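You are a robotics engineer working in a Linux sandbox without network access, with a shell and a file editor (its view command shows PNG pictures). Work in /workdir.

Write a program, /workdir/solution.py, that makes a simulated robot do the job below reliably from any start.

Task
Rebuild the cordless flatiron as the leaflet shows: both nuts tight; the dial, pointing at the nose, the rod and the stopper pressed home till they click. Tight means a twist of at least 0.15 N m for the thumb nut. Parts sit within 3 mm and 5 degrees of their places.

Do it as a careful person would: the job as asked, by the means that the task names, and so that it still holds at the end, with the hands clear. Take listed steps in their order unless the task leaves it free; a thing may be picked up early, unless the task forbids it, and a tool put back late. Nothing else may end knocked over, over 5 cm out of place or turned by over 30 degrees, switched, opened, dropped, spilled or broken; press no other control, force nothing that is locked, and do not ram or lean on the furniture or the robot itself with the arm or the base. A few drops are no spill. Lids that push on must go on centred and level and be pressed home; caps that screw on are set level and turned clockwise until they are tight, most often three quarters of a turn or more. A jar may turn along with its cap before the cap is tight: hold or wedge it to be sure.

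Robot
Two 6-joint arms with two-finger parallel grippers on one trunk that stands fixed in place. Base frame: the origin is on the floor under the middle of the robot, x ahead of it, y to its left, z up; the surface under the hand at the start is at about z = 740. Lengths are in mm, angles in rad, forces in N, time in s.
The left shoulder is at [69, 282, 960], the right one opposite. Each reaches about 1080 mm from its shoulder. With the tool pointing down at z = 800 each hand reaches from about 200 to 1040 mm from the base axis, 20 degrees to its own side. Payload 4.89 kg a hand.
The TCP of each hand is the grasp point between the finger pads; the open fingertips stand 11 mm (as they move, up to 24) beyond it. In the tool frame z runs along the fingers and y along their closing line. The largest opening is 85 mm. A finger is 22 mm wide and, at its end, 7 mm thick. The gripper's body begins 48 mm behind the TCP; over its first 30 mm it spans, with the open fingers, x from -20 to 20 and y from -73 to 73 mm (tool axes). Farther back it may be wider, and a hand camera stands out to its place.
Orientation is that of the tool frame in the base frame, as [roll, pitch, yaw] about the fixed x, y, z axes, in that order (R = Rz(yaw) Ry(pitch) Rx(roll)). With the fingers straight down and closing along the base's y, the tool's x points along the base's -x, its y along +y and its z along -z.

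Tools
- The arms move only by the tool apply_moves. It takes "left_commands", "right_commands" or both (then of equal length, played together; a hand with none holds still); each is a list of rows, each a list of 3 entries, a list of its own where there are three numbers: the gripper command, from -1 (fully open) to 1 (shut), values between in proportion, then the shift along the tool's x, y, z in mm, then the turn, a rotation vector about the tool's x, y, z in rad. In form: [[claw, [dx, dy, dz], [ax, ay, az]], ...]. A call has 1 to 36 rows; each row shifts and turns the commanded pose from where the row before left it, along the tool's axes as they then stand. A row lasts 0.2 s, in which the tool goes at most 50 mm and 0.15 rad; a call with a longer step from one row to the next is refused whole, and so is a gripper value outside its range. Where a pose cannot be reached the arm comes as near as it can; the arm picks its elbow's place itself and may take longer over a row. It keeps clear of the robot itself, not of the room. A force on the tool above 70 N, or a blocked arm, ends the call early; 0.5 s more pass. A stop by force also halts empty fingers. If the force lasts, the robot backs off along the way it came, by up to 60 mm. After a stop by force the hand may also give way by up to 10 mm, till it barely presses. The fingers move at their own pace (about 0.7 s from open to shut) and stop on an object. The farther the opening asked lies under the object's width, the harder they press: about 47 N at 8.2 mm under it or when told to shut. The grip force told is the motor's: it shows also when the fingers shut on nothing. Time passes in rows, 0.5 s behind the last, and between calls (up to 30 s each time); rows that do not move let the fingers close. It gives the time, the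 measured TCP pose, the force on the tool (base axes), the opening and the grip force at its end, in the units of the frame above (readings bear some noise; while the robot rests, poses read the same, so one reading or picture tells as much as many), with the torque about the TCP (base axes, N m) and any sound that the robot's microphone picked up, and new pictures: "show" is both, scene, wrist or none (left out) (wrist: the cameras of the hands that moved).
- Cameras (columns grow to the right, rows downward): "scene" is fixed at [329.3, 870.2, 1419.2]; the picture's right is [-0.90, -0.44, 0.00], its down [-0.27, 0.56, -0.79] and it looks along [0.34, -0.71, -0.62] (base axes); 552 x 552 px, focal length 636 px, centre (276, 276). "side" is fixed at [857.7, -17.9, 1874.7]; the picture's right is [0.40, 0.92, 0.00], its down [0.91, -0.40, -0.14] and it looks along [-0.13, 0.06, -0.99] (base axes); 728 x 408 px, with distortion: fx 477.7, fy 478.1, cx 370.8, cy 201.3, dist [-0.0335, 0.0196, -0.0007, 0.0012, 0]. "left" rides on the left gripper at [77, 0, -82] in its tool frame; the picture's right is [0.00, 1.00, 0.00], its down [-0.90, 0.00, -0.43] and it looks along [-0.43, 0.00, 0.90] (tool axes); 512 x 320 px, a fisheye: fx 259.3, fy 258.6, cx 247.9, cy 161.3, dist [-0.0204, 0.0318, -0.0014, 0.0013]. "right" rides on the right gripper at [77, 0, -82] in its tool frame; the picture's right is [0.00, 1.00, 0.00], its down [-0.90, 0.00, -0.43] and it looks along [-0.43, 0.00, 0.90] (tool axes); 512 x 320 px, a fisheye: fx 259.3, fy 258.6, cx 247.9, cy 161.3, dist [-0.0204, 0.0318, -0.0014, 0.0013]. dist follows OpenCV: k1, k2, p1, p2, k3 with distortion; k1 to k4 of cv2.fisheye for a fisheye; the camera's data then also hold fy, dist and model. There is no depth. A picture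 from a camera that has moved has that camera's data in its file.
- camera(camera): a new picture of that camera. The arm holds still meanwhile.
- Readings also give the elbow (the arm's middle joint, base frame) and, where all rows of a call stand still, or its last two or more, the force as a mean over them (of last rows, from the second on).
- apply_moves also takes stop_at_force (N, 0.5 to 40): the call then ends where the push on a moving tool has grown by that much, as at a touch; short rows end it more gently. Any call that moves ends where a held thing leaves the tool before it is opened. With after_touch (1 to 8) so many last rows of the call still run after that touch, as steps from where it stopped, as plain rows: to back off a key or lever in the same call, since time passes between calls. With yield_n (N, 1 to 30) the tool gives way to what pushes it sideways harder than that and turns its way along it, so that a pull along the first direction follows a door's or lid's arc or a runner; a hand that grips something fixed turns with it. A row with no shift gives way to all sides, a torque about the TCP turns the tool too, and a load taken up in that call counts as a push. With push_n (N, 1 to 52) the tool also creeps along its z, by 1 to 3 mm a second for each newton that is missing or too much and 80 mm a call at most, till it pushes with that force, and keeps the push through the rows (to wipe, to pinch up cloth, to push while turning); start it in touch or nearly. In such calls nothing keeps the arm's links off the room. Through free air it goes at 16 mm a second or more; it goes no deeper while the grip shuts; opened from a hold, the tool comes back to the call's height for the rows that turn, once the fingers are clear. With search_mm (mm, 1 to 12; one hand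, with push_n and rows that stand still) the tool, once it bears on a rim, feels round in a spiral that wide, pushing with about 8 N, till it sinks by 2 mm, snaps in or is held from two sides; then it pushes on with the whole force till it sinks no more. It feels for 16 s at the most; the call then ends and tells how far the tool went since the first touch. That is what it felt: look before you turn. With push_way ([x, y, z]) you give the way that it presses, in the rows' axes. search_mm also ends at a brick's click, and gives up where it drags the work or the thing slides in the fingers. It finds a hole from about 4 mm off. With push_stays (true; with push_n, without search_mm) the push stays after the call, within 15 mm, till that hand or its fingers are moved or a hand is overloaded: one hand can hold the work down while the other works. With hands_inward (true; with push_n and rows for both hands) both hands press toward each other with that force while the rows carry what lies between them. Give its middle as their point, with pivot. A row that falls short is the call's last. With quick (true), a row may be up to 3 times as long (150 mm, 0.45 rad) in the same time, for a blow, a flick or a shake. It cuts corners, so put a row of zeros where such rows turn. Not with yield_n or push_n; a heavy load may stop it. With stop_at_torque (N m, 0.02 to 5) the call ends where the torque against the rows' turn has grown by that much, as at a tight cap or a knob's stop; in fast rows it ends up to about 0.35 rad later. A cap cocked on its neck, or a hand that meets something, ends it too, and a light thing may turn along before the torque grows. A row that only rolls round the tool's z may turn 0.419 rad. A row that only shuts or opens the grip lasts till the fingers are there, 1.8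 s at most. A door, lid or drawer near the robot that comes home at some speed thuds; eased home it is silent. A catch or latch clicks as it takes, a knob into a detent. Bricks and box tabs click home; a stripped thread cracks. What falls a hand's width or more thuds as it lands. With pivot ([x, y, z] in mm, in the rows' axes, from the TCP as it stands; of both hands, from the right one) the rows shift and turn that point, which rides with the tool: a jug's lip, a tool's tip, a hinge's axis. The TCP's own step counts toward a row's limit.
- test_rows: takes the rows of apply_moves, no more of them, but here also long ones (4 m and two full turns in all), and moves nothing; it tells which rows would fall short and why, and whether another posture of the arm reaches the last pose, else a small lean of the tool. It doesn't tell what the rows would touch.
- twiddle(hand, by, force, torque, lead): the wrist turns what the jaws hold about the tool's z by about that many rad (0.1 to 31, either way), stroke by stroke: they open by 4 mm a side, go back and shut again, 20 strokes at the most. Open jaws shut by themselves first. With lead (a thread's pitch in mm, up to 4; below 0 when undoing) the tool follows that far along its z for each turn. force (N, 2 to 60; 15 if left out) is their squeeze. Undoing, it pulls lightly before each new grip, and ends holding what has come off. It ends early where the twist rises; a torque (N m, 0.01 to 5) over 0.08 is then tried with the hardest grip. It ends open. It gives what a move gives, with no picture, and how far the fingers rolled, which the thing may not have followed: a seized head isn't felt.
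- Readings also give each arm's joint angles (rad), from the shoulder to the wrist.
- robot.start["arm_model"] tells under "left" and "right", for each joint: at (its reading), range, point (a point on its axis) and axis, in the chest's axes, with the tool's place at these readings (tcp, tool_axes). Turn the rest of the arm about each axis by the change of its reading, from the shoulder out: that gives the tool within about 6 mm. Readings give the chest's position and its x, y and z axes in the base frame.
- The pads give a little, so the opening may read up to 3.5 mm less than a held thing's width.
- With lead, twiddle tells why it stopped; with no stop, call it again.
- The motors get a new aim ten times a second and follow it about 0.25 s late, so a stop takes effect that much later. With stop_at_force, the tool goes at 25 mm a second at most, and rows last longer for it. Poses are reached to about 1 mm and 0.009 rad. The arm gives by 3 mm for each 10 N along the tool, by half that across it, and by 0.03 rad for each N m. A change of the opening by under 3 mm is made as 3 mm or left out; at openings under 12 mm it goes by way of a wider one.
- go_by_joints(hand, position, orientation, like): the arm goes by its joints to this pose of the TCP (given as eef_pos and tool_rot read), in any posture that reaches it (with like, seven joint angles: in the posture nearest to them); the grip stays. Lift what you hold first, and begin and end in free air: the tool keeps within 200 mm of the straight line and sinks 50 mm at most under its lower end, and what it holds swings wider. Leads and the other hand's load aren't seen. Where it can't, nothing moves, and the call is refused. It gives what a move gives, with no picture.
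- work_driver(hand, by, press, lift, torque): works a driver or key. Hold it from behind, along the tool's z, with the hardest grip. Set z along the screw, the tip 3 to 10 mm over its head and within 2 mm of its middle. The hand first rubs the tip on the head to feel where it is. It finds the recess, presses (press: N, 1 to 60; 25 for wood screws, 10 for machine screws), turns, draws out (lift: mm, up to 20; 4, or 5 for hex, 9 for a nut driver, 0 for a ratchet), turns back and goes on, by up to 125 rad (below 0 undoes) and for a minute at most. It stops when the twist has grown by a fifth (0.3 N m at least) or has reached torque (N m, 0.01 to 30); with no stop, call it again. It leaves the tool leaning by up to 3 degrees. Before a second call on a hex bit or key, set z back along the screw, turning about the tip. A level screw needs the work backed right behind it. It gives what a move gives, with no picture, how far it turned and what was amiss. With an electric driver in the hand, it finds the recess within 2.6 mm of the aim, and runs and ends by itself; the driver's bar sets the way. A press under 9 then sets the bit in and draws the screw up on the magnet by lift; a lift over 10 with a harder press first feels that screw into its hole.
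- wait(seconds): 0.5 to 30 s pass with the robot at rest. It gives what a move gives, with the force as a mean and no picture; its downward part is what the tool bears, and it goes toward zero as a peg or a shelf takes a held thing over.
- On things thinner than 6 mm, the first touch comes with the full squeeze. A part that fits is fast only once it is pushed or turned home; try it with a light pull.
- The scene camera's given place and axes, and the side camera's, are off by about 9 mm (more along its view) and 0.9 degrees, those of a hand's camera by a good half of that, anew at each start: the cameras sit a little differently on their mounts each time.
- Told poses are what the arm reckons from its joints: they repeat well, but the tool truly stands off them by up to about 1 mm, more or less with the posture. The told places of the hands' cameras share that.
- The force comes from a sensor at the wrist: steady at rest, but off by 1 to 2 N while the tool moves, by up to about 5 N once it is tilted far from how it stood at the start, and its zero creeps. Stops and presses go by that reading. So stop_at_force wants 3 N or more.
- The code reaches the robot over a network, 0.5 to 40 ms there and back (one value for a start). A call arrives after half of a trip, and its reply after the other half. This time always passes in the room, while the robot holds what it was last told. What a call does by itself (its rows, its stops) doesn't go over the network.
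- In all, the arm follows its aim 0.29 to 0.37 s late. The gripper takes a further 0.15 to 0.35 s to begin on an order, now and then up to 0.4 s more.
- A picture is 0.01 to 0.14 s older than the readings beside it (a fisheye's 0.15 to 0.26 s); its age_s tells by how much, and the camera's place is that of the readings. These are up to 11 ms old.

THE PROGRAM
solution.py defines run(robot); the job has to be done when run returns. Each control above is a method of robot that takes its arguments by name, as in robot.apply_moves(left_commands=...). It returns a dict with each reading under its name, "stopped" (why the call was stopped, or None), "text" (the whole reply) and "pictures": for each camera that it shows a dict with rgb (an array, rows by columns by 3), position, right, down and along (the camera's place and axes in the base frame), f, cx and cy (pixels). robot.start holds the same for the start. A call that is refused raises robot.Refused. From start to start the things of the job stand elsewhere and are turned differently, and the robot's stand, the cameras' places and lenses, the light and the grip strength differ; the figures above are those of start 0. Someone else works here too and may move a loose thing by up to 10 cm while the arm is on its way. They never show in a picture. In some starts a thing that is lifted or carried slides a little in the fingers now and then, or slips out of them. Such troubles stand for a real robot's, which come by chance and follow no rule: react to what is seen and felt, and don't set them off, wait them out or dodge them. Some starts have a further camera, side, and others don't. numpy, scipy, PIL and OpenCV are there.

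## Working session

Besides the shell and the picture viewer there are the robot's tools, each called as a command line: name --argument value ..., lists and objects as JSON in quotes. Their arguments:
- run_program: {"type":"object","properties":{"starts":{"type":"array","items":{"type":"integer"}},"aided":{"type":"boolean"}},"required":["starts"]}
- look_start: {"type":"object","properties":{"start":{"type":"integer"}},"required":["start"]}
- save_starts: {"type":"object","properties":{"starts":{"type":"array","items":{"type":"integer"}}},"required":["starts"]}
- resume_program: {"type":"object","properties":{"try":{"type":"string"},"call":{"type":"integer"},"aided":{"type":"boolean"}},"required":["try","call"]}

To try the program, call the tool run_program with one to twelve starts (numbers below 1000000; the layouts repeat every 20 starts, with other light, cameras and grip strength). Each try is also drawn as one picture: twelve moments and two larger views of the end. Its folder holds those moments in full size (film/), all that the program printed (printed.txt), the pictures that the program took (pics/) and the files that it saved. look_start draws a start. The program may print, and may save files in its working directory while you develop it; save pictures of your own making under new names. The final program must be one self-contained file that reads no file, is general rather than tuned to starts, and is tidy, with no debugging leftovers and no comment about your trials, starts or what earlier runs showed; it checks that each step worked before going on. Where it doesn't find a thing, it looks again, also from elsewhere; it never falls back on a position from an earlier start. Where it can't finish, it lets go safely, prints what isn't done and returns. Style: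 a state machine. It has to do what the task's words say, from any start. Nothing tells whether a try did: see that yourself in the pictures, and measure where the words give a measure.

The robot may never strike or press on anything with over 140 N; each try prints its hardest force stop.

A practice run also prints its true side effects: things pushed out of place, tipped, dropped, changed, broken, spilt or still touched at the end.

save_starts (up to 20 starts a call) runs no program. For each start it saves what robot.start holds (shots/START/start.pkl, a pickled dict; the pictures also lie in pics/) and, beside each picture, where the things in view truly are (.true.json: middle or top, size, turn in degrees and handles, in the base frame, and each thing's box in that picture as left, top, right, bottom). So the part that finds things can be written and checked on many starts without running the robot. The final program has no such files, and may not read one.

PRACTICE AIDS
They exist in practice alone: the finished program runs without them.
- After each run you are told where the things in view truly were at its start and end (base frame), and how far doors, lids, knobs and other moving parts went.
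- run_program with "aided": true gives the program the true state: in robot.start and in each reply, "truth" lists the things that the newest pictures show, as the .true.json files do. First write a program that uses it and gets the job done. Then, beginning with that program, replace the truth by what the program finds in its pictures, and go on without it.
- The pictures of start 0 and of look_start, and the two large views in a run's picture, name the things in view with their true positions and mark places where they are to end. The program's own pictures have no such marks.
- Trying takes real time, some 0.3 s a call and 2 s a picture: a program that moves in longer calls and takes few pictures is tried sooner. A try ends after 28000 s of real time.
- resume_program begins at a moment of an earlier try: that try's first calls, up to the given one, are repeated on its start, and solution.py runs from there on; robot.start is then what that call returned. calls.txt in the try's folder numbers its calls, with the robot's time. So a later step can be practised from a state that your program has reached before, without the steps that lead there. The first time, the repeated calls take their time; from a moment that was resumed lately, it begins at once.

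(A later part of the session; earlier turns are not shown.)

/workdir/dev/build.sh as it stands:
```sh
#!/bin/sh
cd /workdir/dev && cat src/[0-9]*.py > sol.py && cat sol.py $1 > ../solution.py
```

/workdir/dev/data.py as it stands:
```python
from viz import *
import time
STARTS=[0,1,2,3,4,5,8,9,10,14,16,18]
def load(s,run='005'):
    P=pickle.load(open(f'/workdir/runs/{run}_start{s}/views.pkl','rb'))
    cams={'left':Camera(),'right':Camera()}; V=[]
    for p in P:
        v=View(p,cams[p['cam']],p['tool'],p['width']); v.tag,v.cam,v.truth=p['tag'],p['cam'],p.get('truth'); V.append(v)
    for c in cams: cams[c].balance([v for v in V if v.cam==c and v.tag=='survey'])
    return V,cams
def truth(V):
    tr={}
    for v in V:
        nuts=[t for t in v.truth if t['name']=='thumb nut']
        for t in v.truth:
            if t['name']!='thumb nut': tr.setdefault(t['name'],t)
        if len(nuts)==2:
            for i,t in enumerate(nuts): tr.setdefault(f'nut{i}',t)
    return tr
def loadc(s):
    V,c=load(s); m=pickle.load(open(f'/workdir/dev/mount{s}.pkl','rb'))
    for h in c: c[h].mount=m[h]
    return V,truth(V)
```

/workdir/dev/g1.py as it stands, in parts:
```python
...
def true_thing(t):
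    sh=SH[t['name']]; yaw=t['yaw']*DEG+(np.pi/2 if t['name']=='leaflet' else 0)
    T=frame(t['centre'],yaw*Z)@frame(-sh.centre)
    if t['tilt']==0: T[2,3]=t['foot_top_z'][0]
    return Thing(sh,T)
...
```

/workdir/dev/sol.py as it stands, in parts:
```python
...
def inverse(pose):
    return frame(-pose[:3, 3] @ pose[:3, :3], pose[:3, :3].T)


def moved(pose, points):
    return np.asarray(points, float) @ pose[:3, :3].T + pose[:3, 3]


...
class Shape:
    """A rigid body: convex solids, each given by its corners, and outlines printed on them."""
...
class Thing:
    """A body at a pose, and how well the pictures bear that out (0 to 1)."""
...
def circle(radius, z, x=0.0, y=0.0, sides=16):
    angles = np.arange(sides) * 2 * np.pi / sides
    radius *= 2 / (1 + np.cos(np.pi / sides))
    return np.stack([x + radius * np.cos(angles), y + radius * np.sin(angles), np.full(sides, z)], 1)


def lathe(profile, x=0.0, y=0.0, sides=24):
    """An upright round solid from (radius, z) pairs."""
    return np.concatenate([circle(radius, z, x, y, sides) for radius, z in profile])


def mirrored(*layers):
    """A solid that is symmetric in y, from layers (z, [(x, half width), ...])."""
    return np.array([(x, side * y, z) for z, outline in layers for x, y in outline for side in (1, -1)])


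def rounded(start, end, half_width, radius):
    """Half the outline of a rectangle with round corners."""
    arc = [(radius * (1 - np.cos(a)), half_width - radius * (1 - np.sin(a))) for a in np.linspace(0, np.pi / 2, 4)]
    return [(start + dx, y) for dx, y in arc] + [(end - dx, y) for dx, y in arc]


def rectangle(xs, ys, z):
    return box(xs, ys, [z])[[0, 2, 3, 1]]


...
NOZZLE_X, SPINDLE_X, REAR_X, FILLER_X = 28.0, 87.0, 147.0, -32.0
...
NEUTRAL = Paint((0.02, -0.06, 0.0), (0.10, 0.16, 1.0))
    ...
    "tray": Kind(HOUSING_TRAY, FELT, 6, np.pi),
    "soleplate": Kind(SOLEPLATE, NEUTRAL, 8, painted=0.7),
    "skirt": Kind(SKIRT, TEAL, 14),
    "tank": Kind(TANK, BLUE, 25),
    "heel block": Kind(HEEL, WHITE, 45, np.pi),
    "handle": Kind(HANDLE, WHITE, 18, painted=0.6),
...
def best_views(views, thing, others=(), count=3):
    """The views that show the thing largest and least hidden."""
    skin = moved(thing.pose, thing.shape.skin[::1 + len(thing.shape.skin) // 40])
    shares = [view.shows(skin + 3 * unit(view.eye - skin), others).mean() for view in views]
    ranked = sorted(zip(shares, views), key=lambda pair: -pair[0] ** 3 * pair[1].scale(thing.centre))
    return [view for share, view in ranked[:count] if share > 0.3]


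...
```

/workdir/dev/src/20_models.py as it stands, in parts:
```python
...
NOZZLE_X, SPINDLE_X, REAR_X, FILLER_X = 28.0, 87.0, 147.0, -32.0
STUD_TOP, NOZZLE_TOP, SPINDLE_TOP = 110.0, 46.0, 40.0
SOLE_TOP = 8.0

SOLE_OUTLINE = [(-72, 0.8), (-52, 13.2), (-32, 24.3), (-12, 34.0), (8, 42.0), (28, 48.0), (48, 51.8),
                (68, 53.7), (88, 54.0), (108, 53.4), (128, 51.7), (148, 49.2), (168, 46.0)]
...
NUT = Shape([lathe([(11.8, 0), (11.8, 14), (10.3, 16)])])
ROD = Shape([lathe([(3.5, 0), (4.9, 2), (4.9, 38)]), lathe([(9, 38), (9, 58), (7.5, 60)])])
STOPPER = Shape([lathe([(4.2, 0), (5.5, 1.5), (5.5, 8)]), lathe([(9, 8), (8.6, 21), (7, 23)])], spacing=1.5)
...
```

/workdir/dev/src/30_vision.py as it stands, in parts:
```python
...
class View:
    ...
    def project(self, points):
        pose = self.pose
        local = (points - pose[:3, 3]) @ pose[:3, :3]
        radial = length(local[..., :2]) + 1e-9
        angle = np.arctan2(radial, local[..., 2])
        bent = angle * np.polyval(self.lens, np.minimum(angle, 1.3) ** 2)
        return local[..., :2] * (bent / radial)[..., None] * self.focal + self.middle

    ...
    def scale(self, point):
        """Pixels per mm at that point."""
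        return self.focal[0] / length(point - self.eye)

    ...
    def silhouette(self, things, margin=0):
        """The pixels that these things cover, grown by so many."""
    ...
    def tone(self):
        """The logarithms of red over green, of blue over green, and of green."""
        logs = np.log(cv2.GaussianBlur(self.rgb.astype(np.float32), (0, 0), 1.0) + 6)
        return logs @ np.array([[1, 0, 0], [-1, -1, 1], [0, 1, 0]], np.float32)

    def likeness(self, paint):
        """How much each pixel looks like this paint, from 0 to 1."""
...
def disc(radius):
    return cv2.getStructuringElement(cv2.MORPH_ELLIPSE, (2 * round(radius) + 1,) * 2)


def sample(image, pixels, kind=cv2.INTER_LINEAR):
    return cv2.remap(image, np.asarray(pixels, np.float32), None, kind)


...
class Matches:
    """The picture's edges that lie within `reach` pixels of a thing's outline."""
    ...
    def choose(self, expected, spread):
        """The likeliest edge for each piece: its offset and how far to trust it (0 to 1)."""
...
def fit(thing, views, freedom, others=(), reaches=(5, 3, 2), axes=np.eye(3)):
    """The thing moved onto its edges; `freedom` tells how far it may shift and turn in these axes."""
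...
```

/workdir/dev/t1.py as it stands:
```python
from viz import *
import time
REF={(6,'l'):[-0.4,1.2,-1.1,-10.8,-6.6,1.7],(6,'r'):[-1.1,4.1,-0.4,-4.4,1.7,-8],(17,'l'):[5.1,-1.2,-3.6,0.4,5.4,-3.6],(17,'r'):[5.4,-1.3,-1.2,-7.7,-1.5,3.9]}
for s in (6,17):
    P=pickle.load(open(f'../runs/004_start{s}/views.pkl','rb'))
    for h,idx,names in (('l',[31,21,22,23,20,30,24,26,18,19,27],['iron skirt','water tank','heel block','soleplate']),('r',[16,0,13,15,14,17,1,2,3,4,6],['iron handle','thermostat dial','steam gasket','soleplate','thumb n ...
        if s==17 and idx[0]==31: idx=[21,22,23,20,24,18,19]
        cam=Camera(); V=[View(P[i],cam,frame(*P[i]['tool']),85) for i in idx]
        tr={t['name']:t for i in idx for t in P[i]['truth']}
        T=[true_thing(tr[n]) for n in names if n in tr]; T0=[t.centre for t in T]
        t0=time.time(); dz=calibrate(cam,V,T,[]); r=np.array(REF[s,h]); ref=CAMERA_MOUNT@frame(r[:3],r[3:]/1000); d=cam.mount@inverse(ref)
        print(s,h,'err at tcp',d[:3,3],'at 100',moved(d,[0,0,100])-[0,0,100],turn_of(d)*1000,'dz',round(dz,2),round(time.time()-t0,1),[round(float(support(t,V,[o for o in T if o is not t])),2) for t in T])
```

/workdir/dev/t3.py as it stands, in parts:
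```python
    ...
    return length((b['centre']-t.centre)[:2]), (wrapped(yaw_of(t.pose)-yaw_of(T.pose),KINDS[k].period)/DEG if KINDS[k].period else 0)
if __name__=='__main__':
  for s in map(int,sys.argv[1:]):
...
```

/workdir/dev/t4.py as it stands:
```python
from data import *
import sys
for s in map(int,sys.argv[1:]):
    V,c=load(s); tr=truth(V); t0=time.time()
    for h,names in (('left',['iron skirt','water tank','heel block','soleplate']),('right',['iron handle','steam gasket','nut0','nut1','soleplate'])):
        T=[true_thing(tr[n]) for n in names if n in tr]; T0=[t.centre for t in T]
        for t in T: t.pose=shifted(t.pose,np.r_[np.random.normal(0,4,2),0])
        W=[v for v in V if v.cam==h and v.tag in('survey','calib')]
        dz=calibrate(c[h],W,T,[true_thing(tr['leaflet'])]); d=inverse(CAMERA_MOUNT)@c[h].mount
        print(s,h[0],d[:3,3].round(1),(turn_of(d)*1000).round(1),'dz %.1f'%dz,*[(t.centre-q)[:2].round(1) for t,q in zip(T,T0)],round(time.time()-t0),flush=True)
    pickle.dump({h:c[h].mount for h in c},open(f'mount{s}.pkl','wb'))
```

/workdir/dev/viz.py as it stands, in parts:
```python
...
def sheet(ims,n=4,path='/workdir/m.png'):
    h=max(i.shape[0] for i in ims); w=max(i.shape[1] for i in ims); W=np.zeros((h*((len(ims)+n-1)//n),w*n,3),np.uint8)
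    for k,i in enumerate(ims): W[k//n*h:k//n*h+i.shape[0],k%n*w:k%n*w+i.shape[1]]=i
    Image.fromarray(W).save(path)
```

View /workdir/m.png

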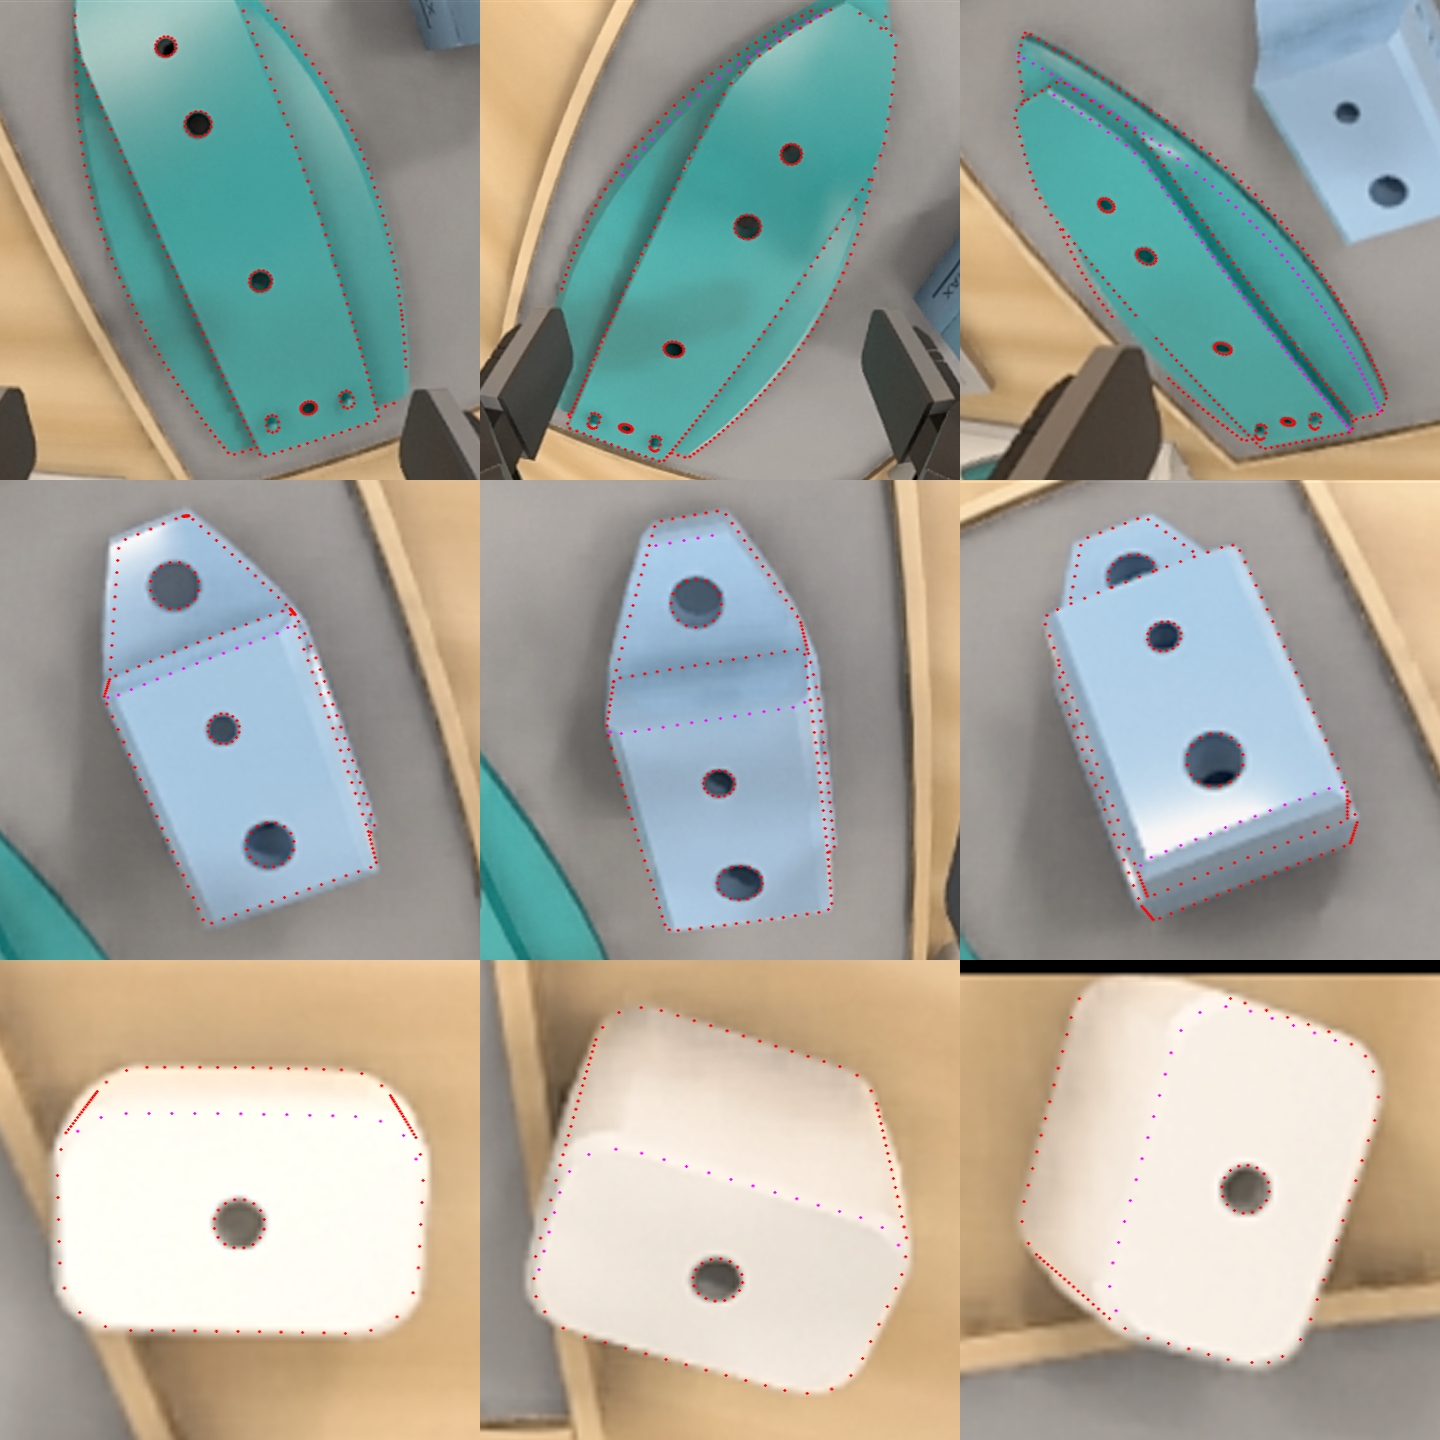

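```bash
cd /workdir/dev; cat > refine.py <<'EOF'
from data import *
import sys,re
def scaled(o,x0,x1,sy):
    a,b=o[0][0],o[-1][0]; return [(x0+(x-a)*(x1-x0)/(b-a),y*sy/54) for x,y in o]
T={
'soleplate':"""(lambda O:Shape([mirrored((0,scaled(O,{-71},{167.5},{53.3})),({8},O)),lathe([(3,8),(3,{108}),(1.5,110)],0,sides=12),lathe([(3,8),(3,{108}),(1.5,110)],{147},sides=12),lathe([({4},8),({4},{44}),(2.5,{46})],{28},sides=12),lathe([({3},8),({3},{38}),(1.5,{40})],{87},sides=12)],spacing=4))([({-72},0.8),(-52,{13.2}),(-32,{24.3}),(-12,{34.0}),(8,{42.0}),(28,{48.0}),(48,{51.8}),(68,{53.7}),(88,{54.0}),(108,{53.4}),(128,{51.7}),(148,{49.2}),({168},{46.0})])""",
'iron skirt':"""(lambda O:Shape([mirrored((0,O),({7},scaled(O,{-69},{166.5},{53})),({11},scaled(O,{-64},{165},{49}))),mirrored((10,[({-50},{10}),({-15},{26}),(-5,{27}),({165.5},{27})]),(20,[({-50},{10}),({-15},{26}),(-5,{27}),({165.5},{27})])),lathe([(2.5,20),(2.5,25.5),(1.2,27)],REAR_X,16,8),lathe([(2.5,20),(2.5,25.5),(1.2,27)],REAR_X,-16,8)],[circle({3.3},20),circle({4.3},20,{28}),circle({4.0},20,{87}),circle({3.3},20,{147})],spacing=4))([({-71},0.8),(-51.2,{12.7}),(-31.3,{23.6}),(-11.5,{33.2}),(8.3,{41.1}),(28.2,{47.0}),(48,{50.8}),(67.8,{52.7}),(87.7,{53.0}),(107.5,{52.4}),(127.3,{50.7}),(147.2,{48.2}),({167},{45.0})])""",
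'water tank':"""(lambda z:Shape([mirrored((0,[({-49},{9}),({-15},{25}),({-5},26),({44},26)]),({24},[({-49},{9}),({-15},{25}),({-5},{25.5}),({44},{25.5})]),(z,[({-47},{8}),({-15},{24}),({-5},{24.5}),({44},{24.5})])),mirrored((z,[({-17},{24}),({43},{24})]),({51},[({-15.5},{22}),({42},{22})]),(55,[({-15},{19}),({42},{19})]))],[circle({3.3},55),circle({5.3},55,{28}),circle({5.8},z,{-32})],spacing=3))({29})""",
'heel block':"""(lambda a,b,c:Shape([mirrored((0,rounded(-a,a,{26},{8})),({52},rounded(-b,b,{24.5},{8})),({55},rounded(-c,c,{23},{7})))],[circle({3.3},55)],spacing=3))({17},{15.5},{14.5})""",
'iron handle':"""(lambda w:Shape([mirrored((0,rounded({-15},{162},{14},{9})),({3},rounded({-16},{163},{15},{10})),({13},rounded({-16},{163},{15},{10})),(16,rounded({-14},{161},{13},{8})))],[circle({3.3},16),circle({5.5},16,{28}),circle({3.3},16,{147}),rectangle(({50.5},{126.5}),(-w,w),{16})],spacing=3))({9})""",
'steam gasket':"""(lambda z:Shape([lathe([({11},0),({11},z)])],[circle({4.3},z)]))({9.5})""",
'thermostat dial':"""(lambda x,y,z:Shape([lathe([({20.7},0),({20.4},{9}),({19},z)],sides=32)],[[({-19},0,z+.2),(x,-y,z+.2),(x,y,z+.2)]]))({0},{7.5},{12.5})""",
'nut0':"""Shape([lathe([({11.8},0),({11.8},{14}),({10.3},16)])])""",
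}
def build(tp,p):
    it=iter(p); return re.sub(r'\{[^}]*\}',lambda m:'%g'%round(next(it),2),tp)
def optimise(tp,cases,rounds=(1,.6,.4,.25,.15)):
    p=np.array([float(x) for x in re.findall(r'\{([^}]*)\}',tp)]); p0=p.copy()
    def cost(p):
        sh=eval(build(tp,p)); f=0
        for t,W,O,fr in cases:
            for v in W:
                m=Matches(v,Thing(sh,t.pose),O,2.5); tr=m.choose(np.zeros(len(m.points)),.8)[1]; f+=((tr-.25)*m.weights*np.where(m.sure,1,.7)).sum()
        return f
    for st in rounds:
        sh=eval(build(tp,p))
        for c in cases: c[0]=fit(Thing(sh,c[0].pose),c[1],c[3],c[2])
        f=cost(p); k=f*.0004
        for i in range(len(p)):
            for sg in(1,-1):
                n=0
                while n<3:
                    q=p.copy(); q[i]+=sg*st; g=cost(q)
                    if g-k*(q[i]-p0[i])**2>f-k*(p[i]-p0[i])**2: p,f=q,g; n+=1
                    else: break
                if n: break
    return build(tp,p.round(1)),np.mean([c[0].score for c in cases])
if __name__=='__main__':
  for n in sys.argv[1:]:
    cases=[]
    for s in STARTS[:10]:
        V,tr=loadc(s); W=[v for v in V if v.tag.endswith(n)]
        if not W or tr[n]['tilt'] or (s==9 and 'nut' in n): continue
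        t=true_thing(tr[n]); W+=best_views([v for v in V if v.tag in('calib','survey') and v.cam==W[0].cam],t,count=3)
        cases.append([t,W,[],(30,30,.5,1e-4,1e-4,.5)])
    print(n,*optimise(T[n],cases),flush=True)
EOF
export OMP_NUM_THREADS=1 OPENBLAS_NUM_THREADS=1; time (python refine.py soleplate 'water tank' 'heel block' nut0 & python refine.py 'iron skirt' 'iron handle' 'steam gasket' 'thermostat dial'; wait)
```

```text
soleplate (lambda O:Shape([mirrored((0,scaled(O,-72.1,169,53.6)),(8.2,O)),lathe([(3,8),(3,107.2),(1.5,110)],0,sides=12),lathe([(3,8),(3,107.4),(1.5,110)],147,sides=12),lathe([(3.8,8),(3.6,42.6),(2.5,45.2)],28,sides=12),lathe([(3,8),(3,37.2),(1.5,39.8)],87.2,sides=12)],spacing=4))([(-72,0.8),(-52,14.8),(-32,25.2),(-12,33),(8,41),(28,46),(48,50.2),(68,52.6),(88,53.4),(108,53),(128,51.6),(148,49),(167.8,45.5)]) 0.7234982324698708
iron skirt (lambda O:Shape([mirrored((0,O),(5.8,scaled(O,-71.2,168.1,53.4)),(9.3,scaled(O,-64.1,166.8,47.7))),mirrored((10,[(-50.6,10),(-14.5,27),(-5,27),(165.4,26.4)]),(20,[(-50.4,10.2),(-15.6,25.6),(-5,26.2),(165.1,26.4)])),lathe([(2.5,20),(2.5,25.5),(1.2,27)],REAR_X,16,8),lathe([(2.5,20),(2.5,25.5),(1.2,27)],REAR_X,-16,8)],[circle(3.3,20),circle(4.3,20,28),circle(3.8,20,87),circle(3.2,20,147)],spacing=4))([(-70.2,0.8),(-51.2,14),(-31.3,24.6),(-11.5,32.6),(8.3,40.7),(28.2,45.5),(48,49.7),(67.8,52.2),(87.7,53),(107.5,52.6),(127.3,51),(147.2,48.4),(169,44.4)]) 0.712156049009306
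water tank (lambda z:Shape([mirrored((0,[(-48.9,10.6),(-16.1,25.6),(-5.6,26),(44,26)]),(26.8,[(-48.2,10),(-17.2,25.4),(-5,26.1),(44.6,25.8)]),(z,[(-46.6,8),(-15.8,24.6),(-6.4,25.9),(44,24.9)])),mirrored((z,[(-17.6,23.6),(44.2,23.7)]),(50,[(-16.4,21.6),(41.6,21.4)]),(55,[(-15.2,18),(41,19.2)]))],[circle(3.3,55),circle(5.4,55,27.8),circle(6.1,z,-32.2)],spacing=3))(28.6) 0.7185899573167992
heel block (lambda a,b,c:Shape([mirrored((0,rounded(-a,a,26,5.8)),(52.4,rounded(-b,b,24.5,7.2)),(55,rounded(-c,c,23,5.6)))],[circle(3.3,55)],spacing=3))(17,15.9,14.5) 0.7596300372376473
iron handle (lambda w:Shape([mirrored((0,rounded(-14.5,162,13,8.9)),(3.8,rounded(-16.8,163.8,15,10)),(13.5,rounded(-16,163.4,15,8.8)),(16,rounded(-14.8,162.2,14.2,8.8)))],[circle(3.3,16),circle(5.2,16,28),circle(3.3,16,147.6),rectangle((49.9,126.5),(-w,w),16.8)],spacing=3))(8.9) 0.7969669413863572
nut0 Shape([lathe([(11.6,0),(11.8,13.4),(10.3,16)])]) 0.7359655367434663
steam gasket (lambda z:Shape([lathe([(10.8,0),(11,z)])],[circle(4.3,z)]))(9.5) 0.8353215059994455
thermostat dial (lambda x,y,z:Shape([lathe([(20,0),(19.8,11),(19,z)],sides=32)],[[(-18.4,0,z+.2),(x,-y,z+.2),(x,y,z+.2)]]))(2.2,7.4,12.5) 0.591346966680339
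real	1m48.600s
user	3m9.569s
sys	0m1.256s
```

```bash
cd /workdir/dev; python - <<'EOF'
p='src/20_models.py'; s=open(p).read()
a=s.index("SOLE_OUTLINE ="); b=s.index("ROD = Shape")
s=s[:a]+'''SOLE_WIDTHS = np.array([0.8, 14.6, 25.2, 33.4, 41.0, 46.2, 50.3, 52.8, 53.6, 53.2, 51.7, 49.0, 45.4])


def sole_outline(nose, heel, scale=1.0):
    return list(zip(np.linspace(nose, heel, len(SOLE_WIDTHS)), scale * SOLE_WIDTHS))


def pin(radius, foot, top, x, y=0.0):
    return lathe([(radius, foot), (radius, top - 0.9 * radius), (0.5 * radius, top)], x, y, sides=12)


SOLEPLATE = Shape(
    [mirrored((0, sole_outline(-72, 168)), (SOLE_TOP, sole_outline(-72, 168))),
     pin(3, SOLE_TOP, STUD_TOP, 0), pin(3, SOLE_TOP, STUD_TOP, REAR_X),
     pin(3.8, SOLE_TOP, NOZZLE_TOP, NOZZLE_X), pin(3, SOLE_TOP, SPINDLE_TOP, SPINDLE_X)],
    spacing=4)

SKIRT = Shape(
    [mirrored((0, sole_outline(-71, 167.5, 0.99)), (5.8, sole_outline(-71, 167.5, 0.98)),
              (9.3, sole_outline(-64, 166.5, 0.875))),
     mirrored(*[(z, [(-50.4, 10.2), (-15, 26.2), (165.2, 26.4)]) for z in (9.3, 20)]),
     pin(2.5, 20, 27, REAR_X, 16), pin(2.5, 20, 27, REAR_X, -16)],
    [circle(3.3, 20), circle(4.3, 20, NOZZLE_X), circle(3.8, 20, SPINDLE_X), circle(3.3, 20, REAR_X)],
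    spacing=4)

TANK = Shape(
    [mirrored((0, [(-49, 10.4), (-15, 26), (44, 26)]), (26.8, [(-48.3, 10), (-15, 26), (44, 26)]),
              (28.6, [(-46.6, 8), (-15, 25), (44, 25)])),
     mirrored((28.6, [(-17.6, 23.6), (44, 23.6)]), (50, [(-16.4, 21.5), (41.6, 21.5)]),
              (55, [(-15.2, 18.6), (41, 18.6)]))],
    [circle(3.3, 55), circle(5.4, 55, NOZZLE_X), circle(6.1, 28.6, FILLER_X)],
    spacing=3)

HEEL = Shape(
    [mirrored((0, rounded(-17, 17, 26, 6.5)), (52.4, rounded(-15.9, 15.9, 24.5, 7)),
              (55, rounded(-14.5, 14.5, 23, 5.6)))],
    [circle(3.3, 55)], spacing=3)

HANDLE = Shape(
    [mirrored((0, rounded(-14.7, 161.7, 13, 9)), (3.5, rounded(-16.3, 163.3, 15, 9.5)),
              (13.5, rounded(-16.2, 163.2, 15, 9.5)), (16, rounded(-15, 162, 14, 9)))],
    [circle(3.3, 16), circle(5.3, 16, NOZZLE_X), circle(3.3, 16, REAR_X), rectangle((49.7, 126.2), (-9, 9), 16.6)],
    spacing=3)

GASKET = Shape([lathe([(10.9, 0), (10.9, 9.5)])], [circle(4.3, 9.5), circle(4.3, 0)[::-1]])
DIAL = Shape([lathe([(20.1, 0), (19.8, 11), (19, 12.5)], sides=32)],
             [[(-18.4, 0, 12.7), (2.2, -7.4, 12.7), (2.2, 7.4, 12.7)]])
NUT = Shape([lathe([(11.7, 0), (11.7, 13.5), (10.3, 16)])])
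'''+s[b:]
s=s.replace("SOLE_TOP = 8.0\n\n","SOLE_TOP = 8.0\n")
open(p,'w').write(s)
EOF
sh build.sh; export OMP_NUM_THREADS=1 OPENBLAS_NUM_THREADS=1; python t1.py; (python t4.py 0 1 2 3 4 5 & python t4.py 8 9 10 14 16 18; wait) | cut -c1-62 | awk '{printf "%s%s ", $1,$2; for(i=1;i<=NF;i++) if($i=="dz") printf "%s; ", $(i+1)}'
cat > t6.py <<'EOF'
from data import *
ims=[]
for s in (0,3,4,5,2,14):
    V,tr=loadc(s)
    for n,k in (('thermostat dial',1),('nut1',1),('anti-scale rod',1),('filler stopper',0),('filler stopper',1)):
        W=[v for v in V if v.tag.endswith(n)]; v=W[min(k,len(W)-1)]; c=np.array(tr[n]['centre']); u=v.project(c); r=v.scale(c)*max(tr[n]['size'])*.75; k=130/r
        ims.append((255*(cv2.warpAffine(v.rgb,np.array([[k,0,130-k*u[0]],[0,k,130-k*u[1]]]),(260,260),flags=cv2.INTER_CUBIC)/255)**.7).astype(np.uint8))
sheet(ims,5)
EOF
python t6.py
```

```text
6 l err at tcp [-0.71 -0.03  0.96] at 100 [-0.46 -0.06  0.96] [ 0.2   2.47 -3.07] dz -0.17 1.1 [0.78, 0.7, 0.58, 0.66]
6 r err at tcp [-0.18 -0.13 -0.15] at 100 [ 0.08 -0.16 -0.15] [0.33 2.67 1.75] dz 0.03 1.1 [0.79, 0.61, 0.83, 0.72, 0.79]
17 l err at tcp [ 0.23 -0.47 -0.09] at 100 [-0.14 -0.26 -0.09] [-2.1  -3.76  0.28] dz 0.12 0.6 [0.76, 0.68, 0.58, 0.64]
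17 r err at tcp [-0.05  0.13 -0.58] at 100 [ 0.23 -0.04 -0.58] [1.65 2.83 1.61] dz 0.33 1.0 [0.74, 0.61, 0.84, 0.68, 0.76]
8l 0.7; 0l -0.8; 8r 0.2; 0r -0.1; 9l -0.2; 9r 0.4; 1l -0.1; 10l 0.1; 1r 0.2; 10r 0.4; 2l -0.4; 2r 0.5; 14l 0.9; 3l 0.0; 14r 0.1; 3r -0.1; 16l -0.1; 4l -1.0; 16r 0.1; 4r -0.3; 18l -1.1; 5l -0.3; 18r 0.3; 5r 0.2; 
```

View /workdir/m.png

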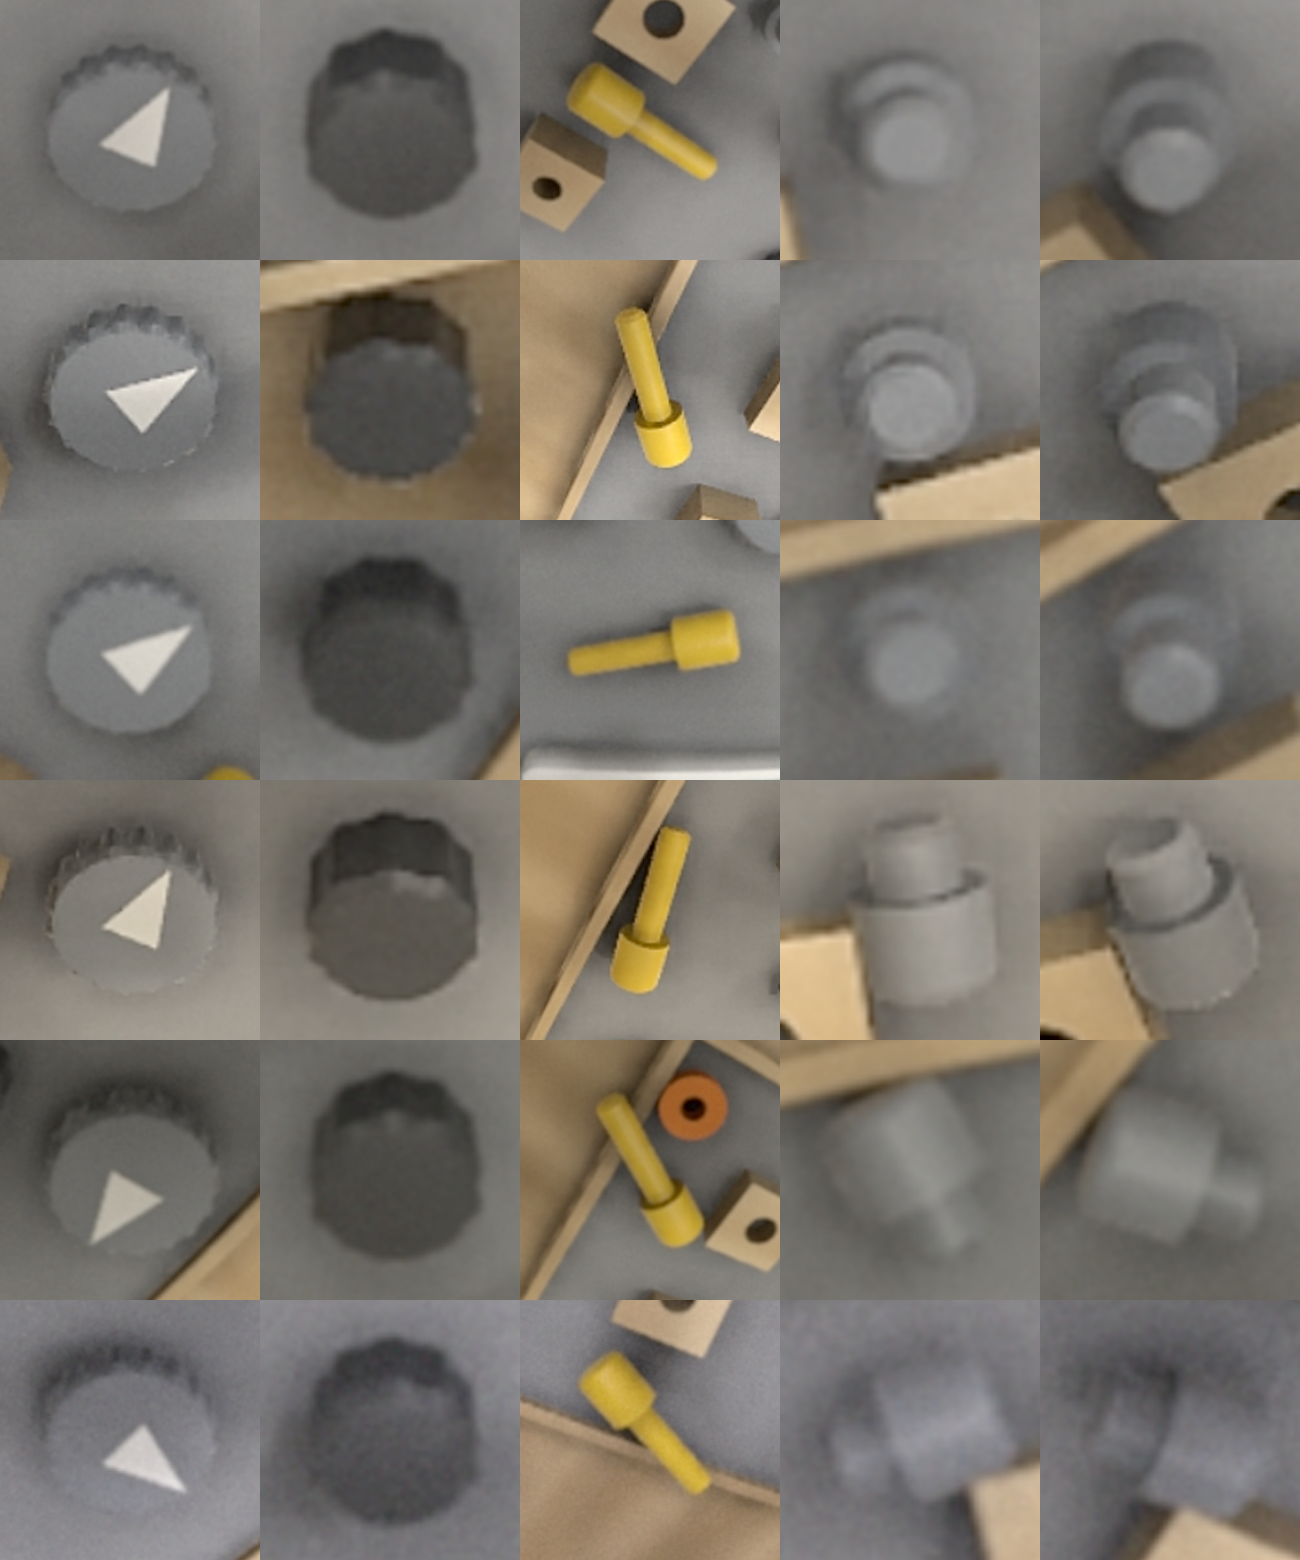

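```bash
cd /workdir/dev; cat > t7.py <<'EOF'
from data import *
ims=[]
for s in STARTS:
    V,tr=loadc(s); T=true_thing(tr['fittings tray']); W=[v for v in V if v.cam=='right' and v.tag in('calib','survey')]
    known=[true_thing(t) for n,t in tr.items() if n in('nut0','nut1','iron handle','thermostat dial','soleplate','leaflet')]
    g=np.stack(np.meshgrid(np.arange(-150,150,1.),np.arange(-180,180,1.),[19.]),-1)[:,:,0]; G=moved(T.pose,g); A=B=N=0
    for v in W:
        m=((v.likeness(NEUTRAL)>.5)&v.open_pixels&~v.silhouette(known,3)).astype(np.uint8); m=cv2.erode(m,disc(2)).astype(np.float32)
        u=v.project(G); m=(sample(m,u)>.99).astype(np.float32); L=sample(v.tone[...,2].copy(),u); w=v.scale(G)**3
        f=lambda s:cv2.GaussianBlur(L*m,(0,0),s)/(cv2.GaussianBlur(m,(0,0),s)+1e-4)
        A=A+w*m*(L-f(20)); B=B+w*m*(f(3)-f(7)); N=N+w*m
    im=np.hstack([np.clip(128+A/(N+.01)*400,0,255)]).astype(np.uint8); im=np.dstack([im]*3); im[...,0]=np.maximum(im[...,0],np.clip(B/(N+.01)*4000,0,255))
    p=moved(inverse(T.pose),tr['filler stopper']['centre']); cv2.circle(im,(int(p[0]+150),int(p[1]+180)),22,(0,255,0)); ims.append(im)
sheet(ims,4)
EOF
python t7.py
```

```text
(no output)
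```

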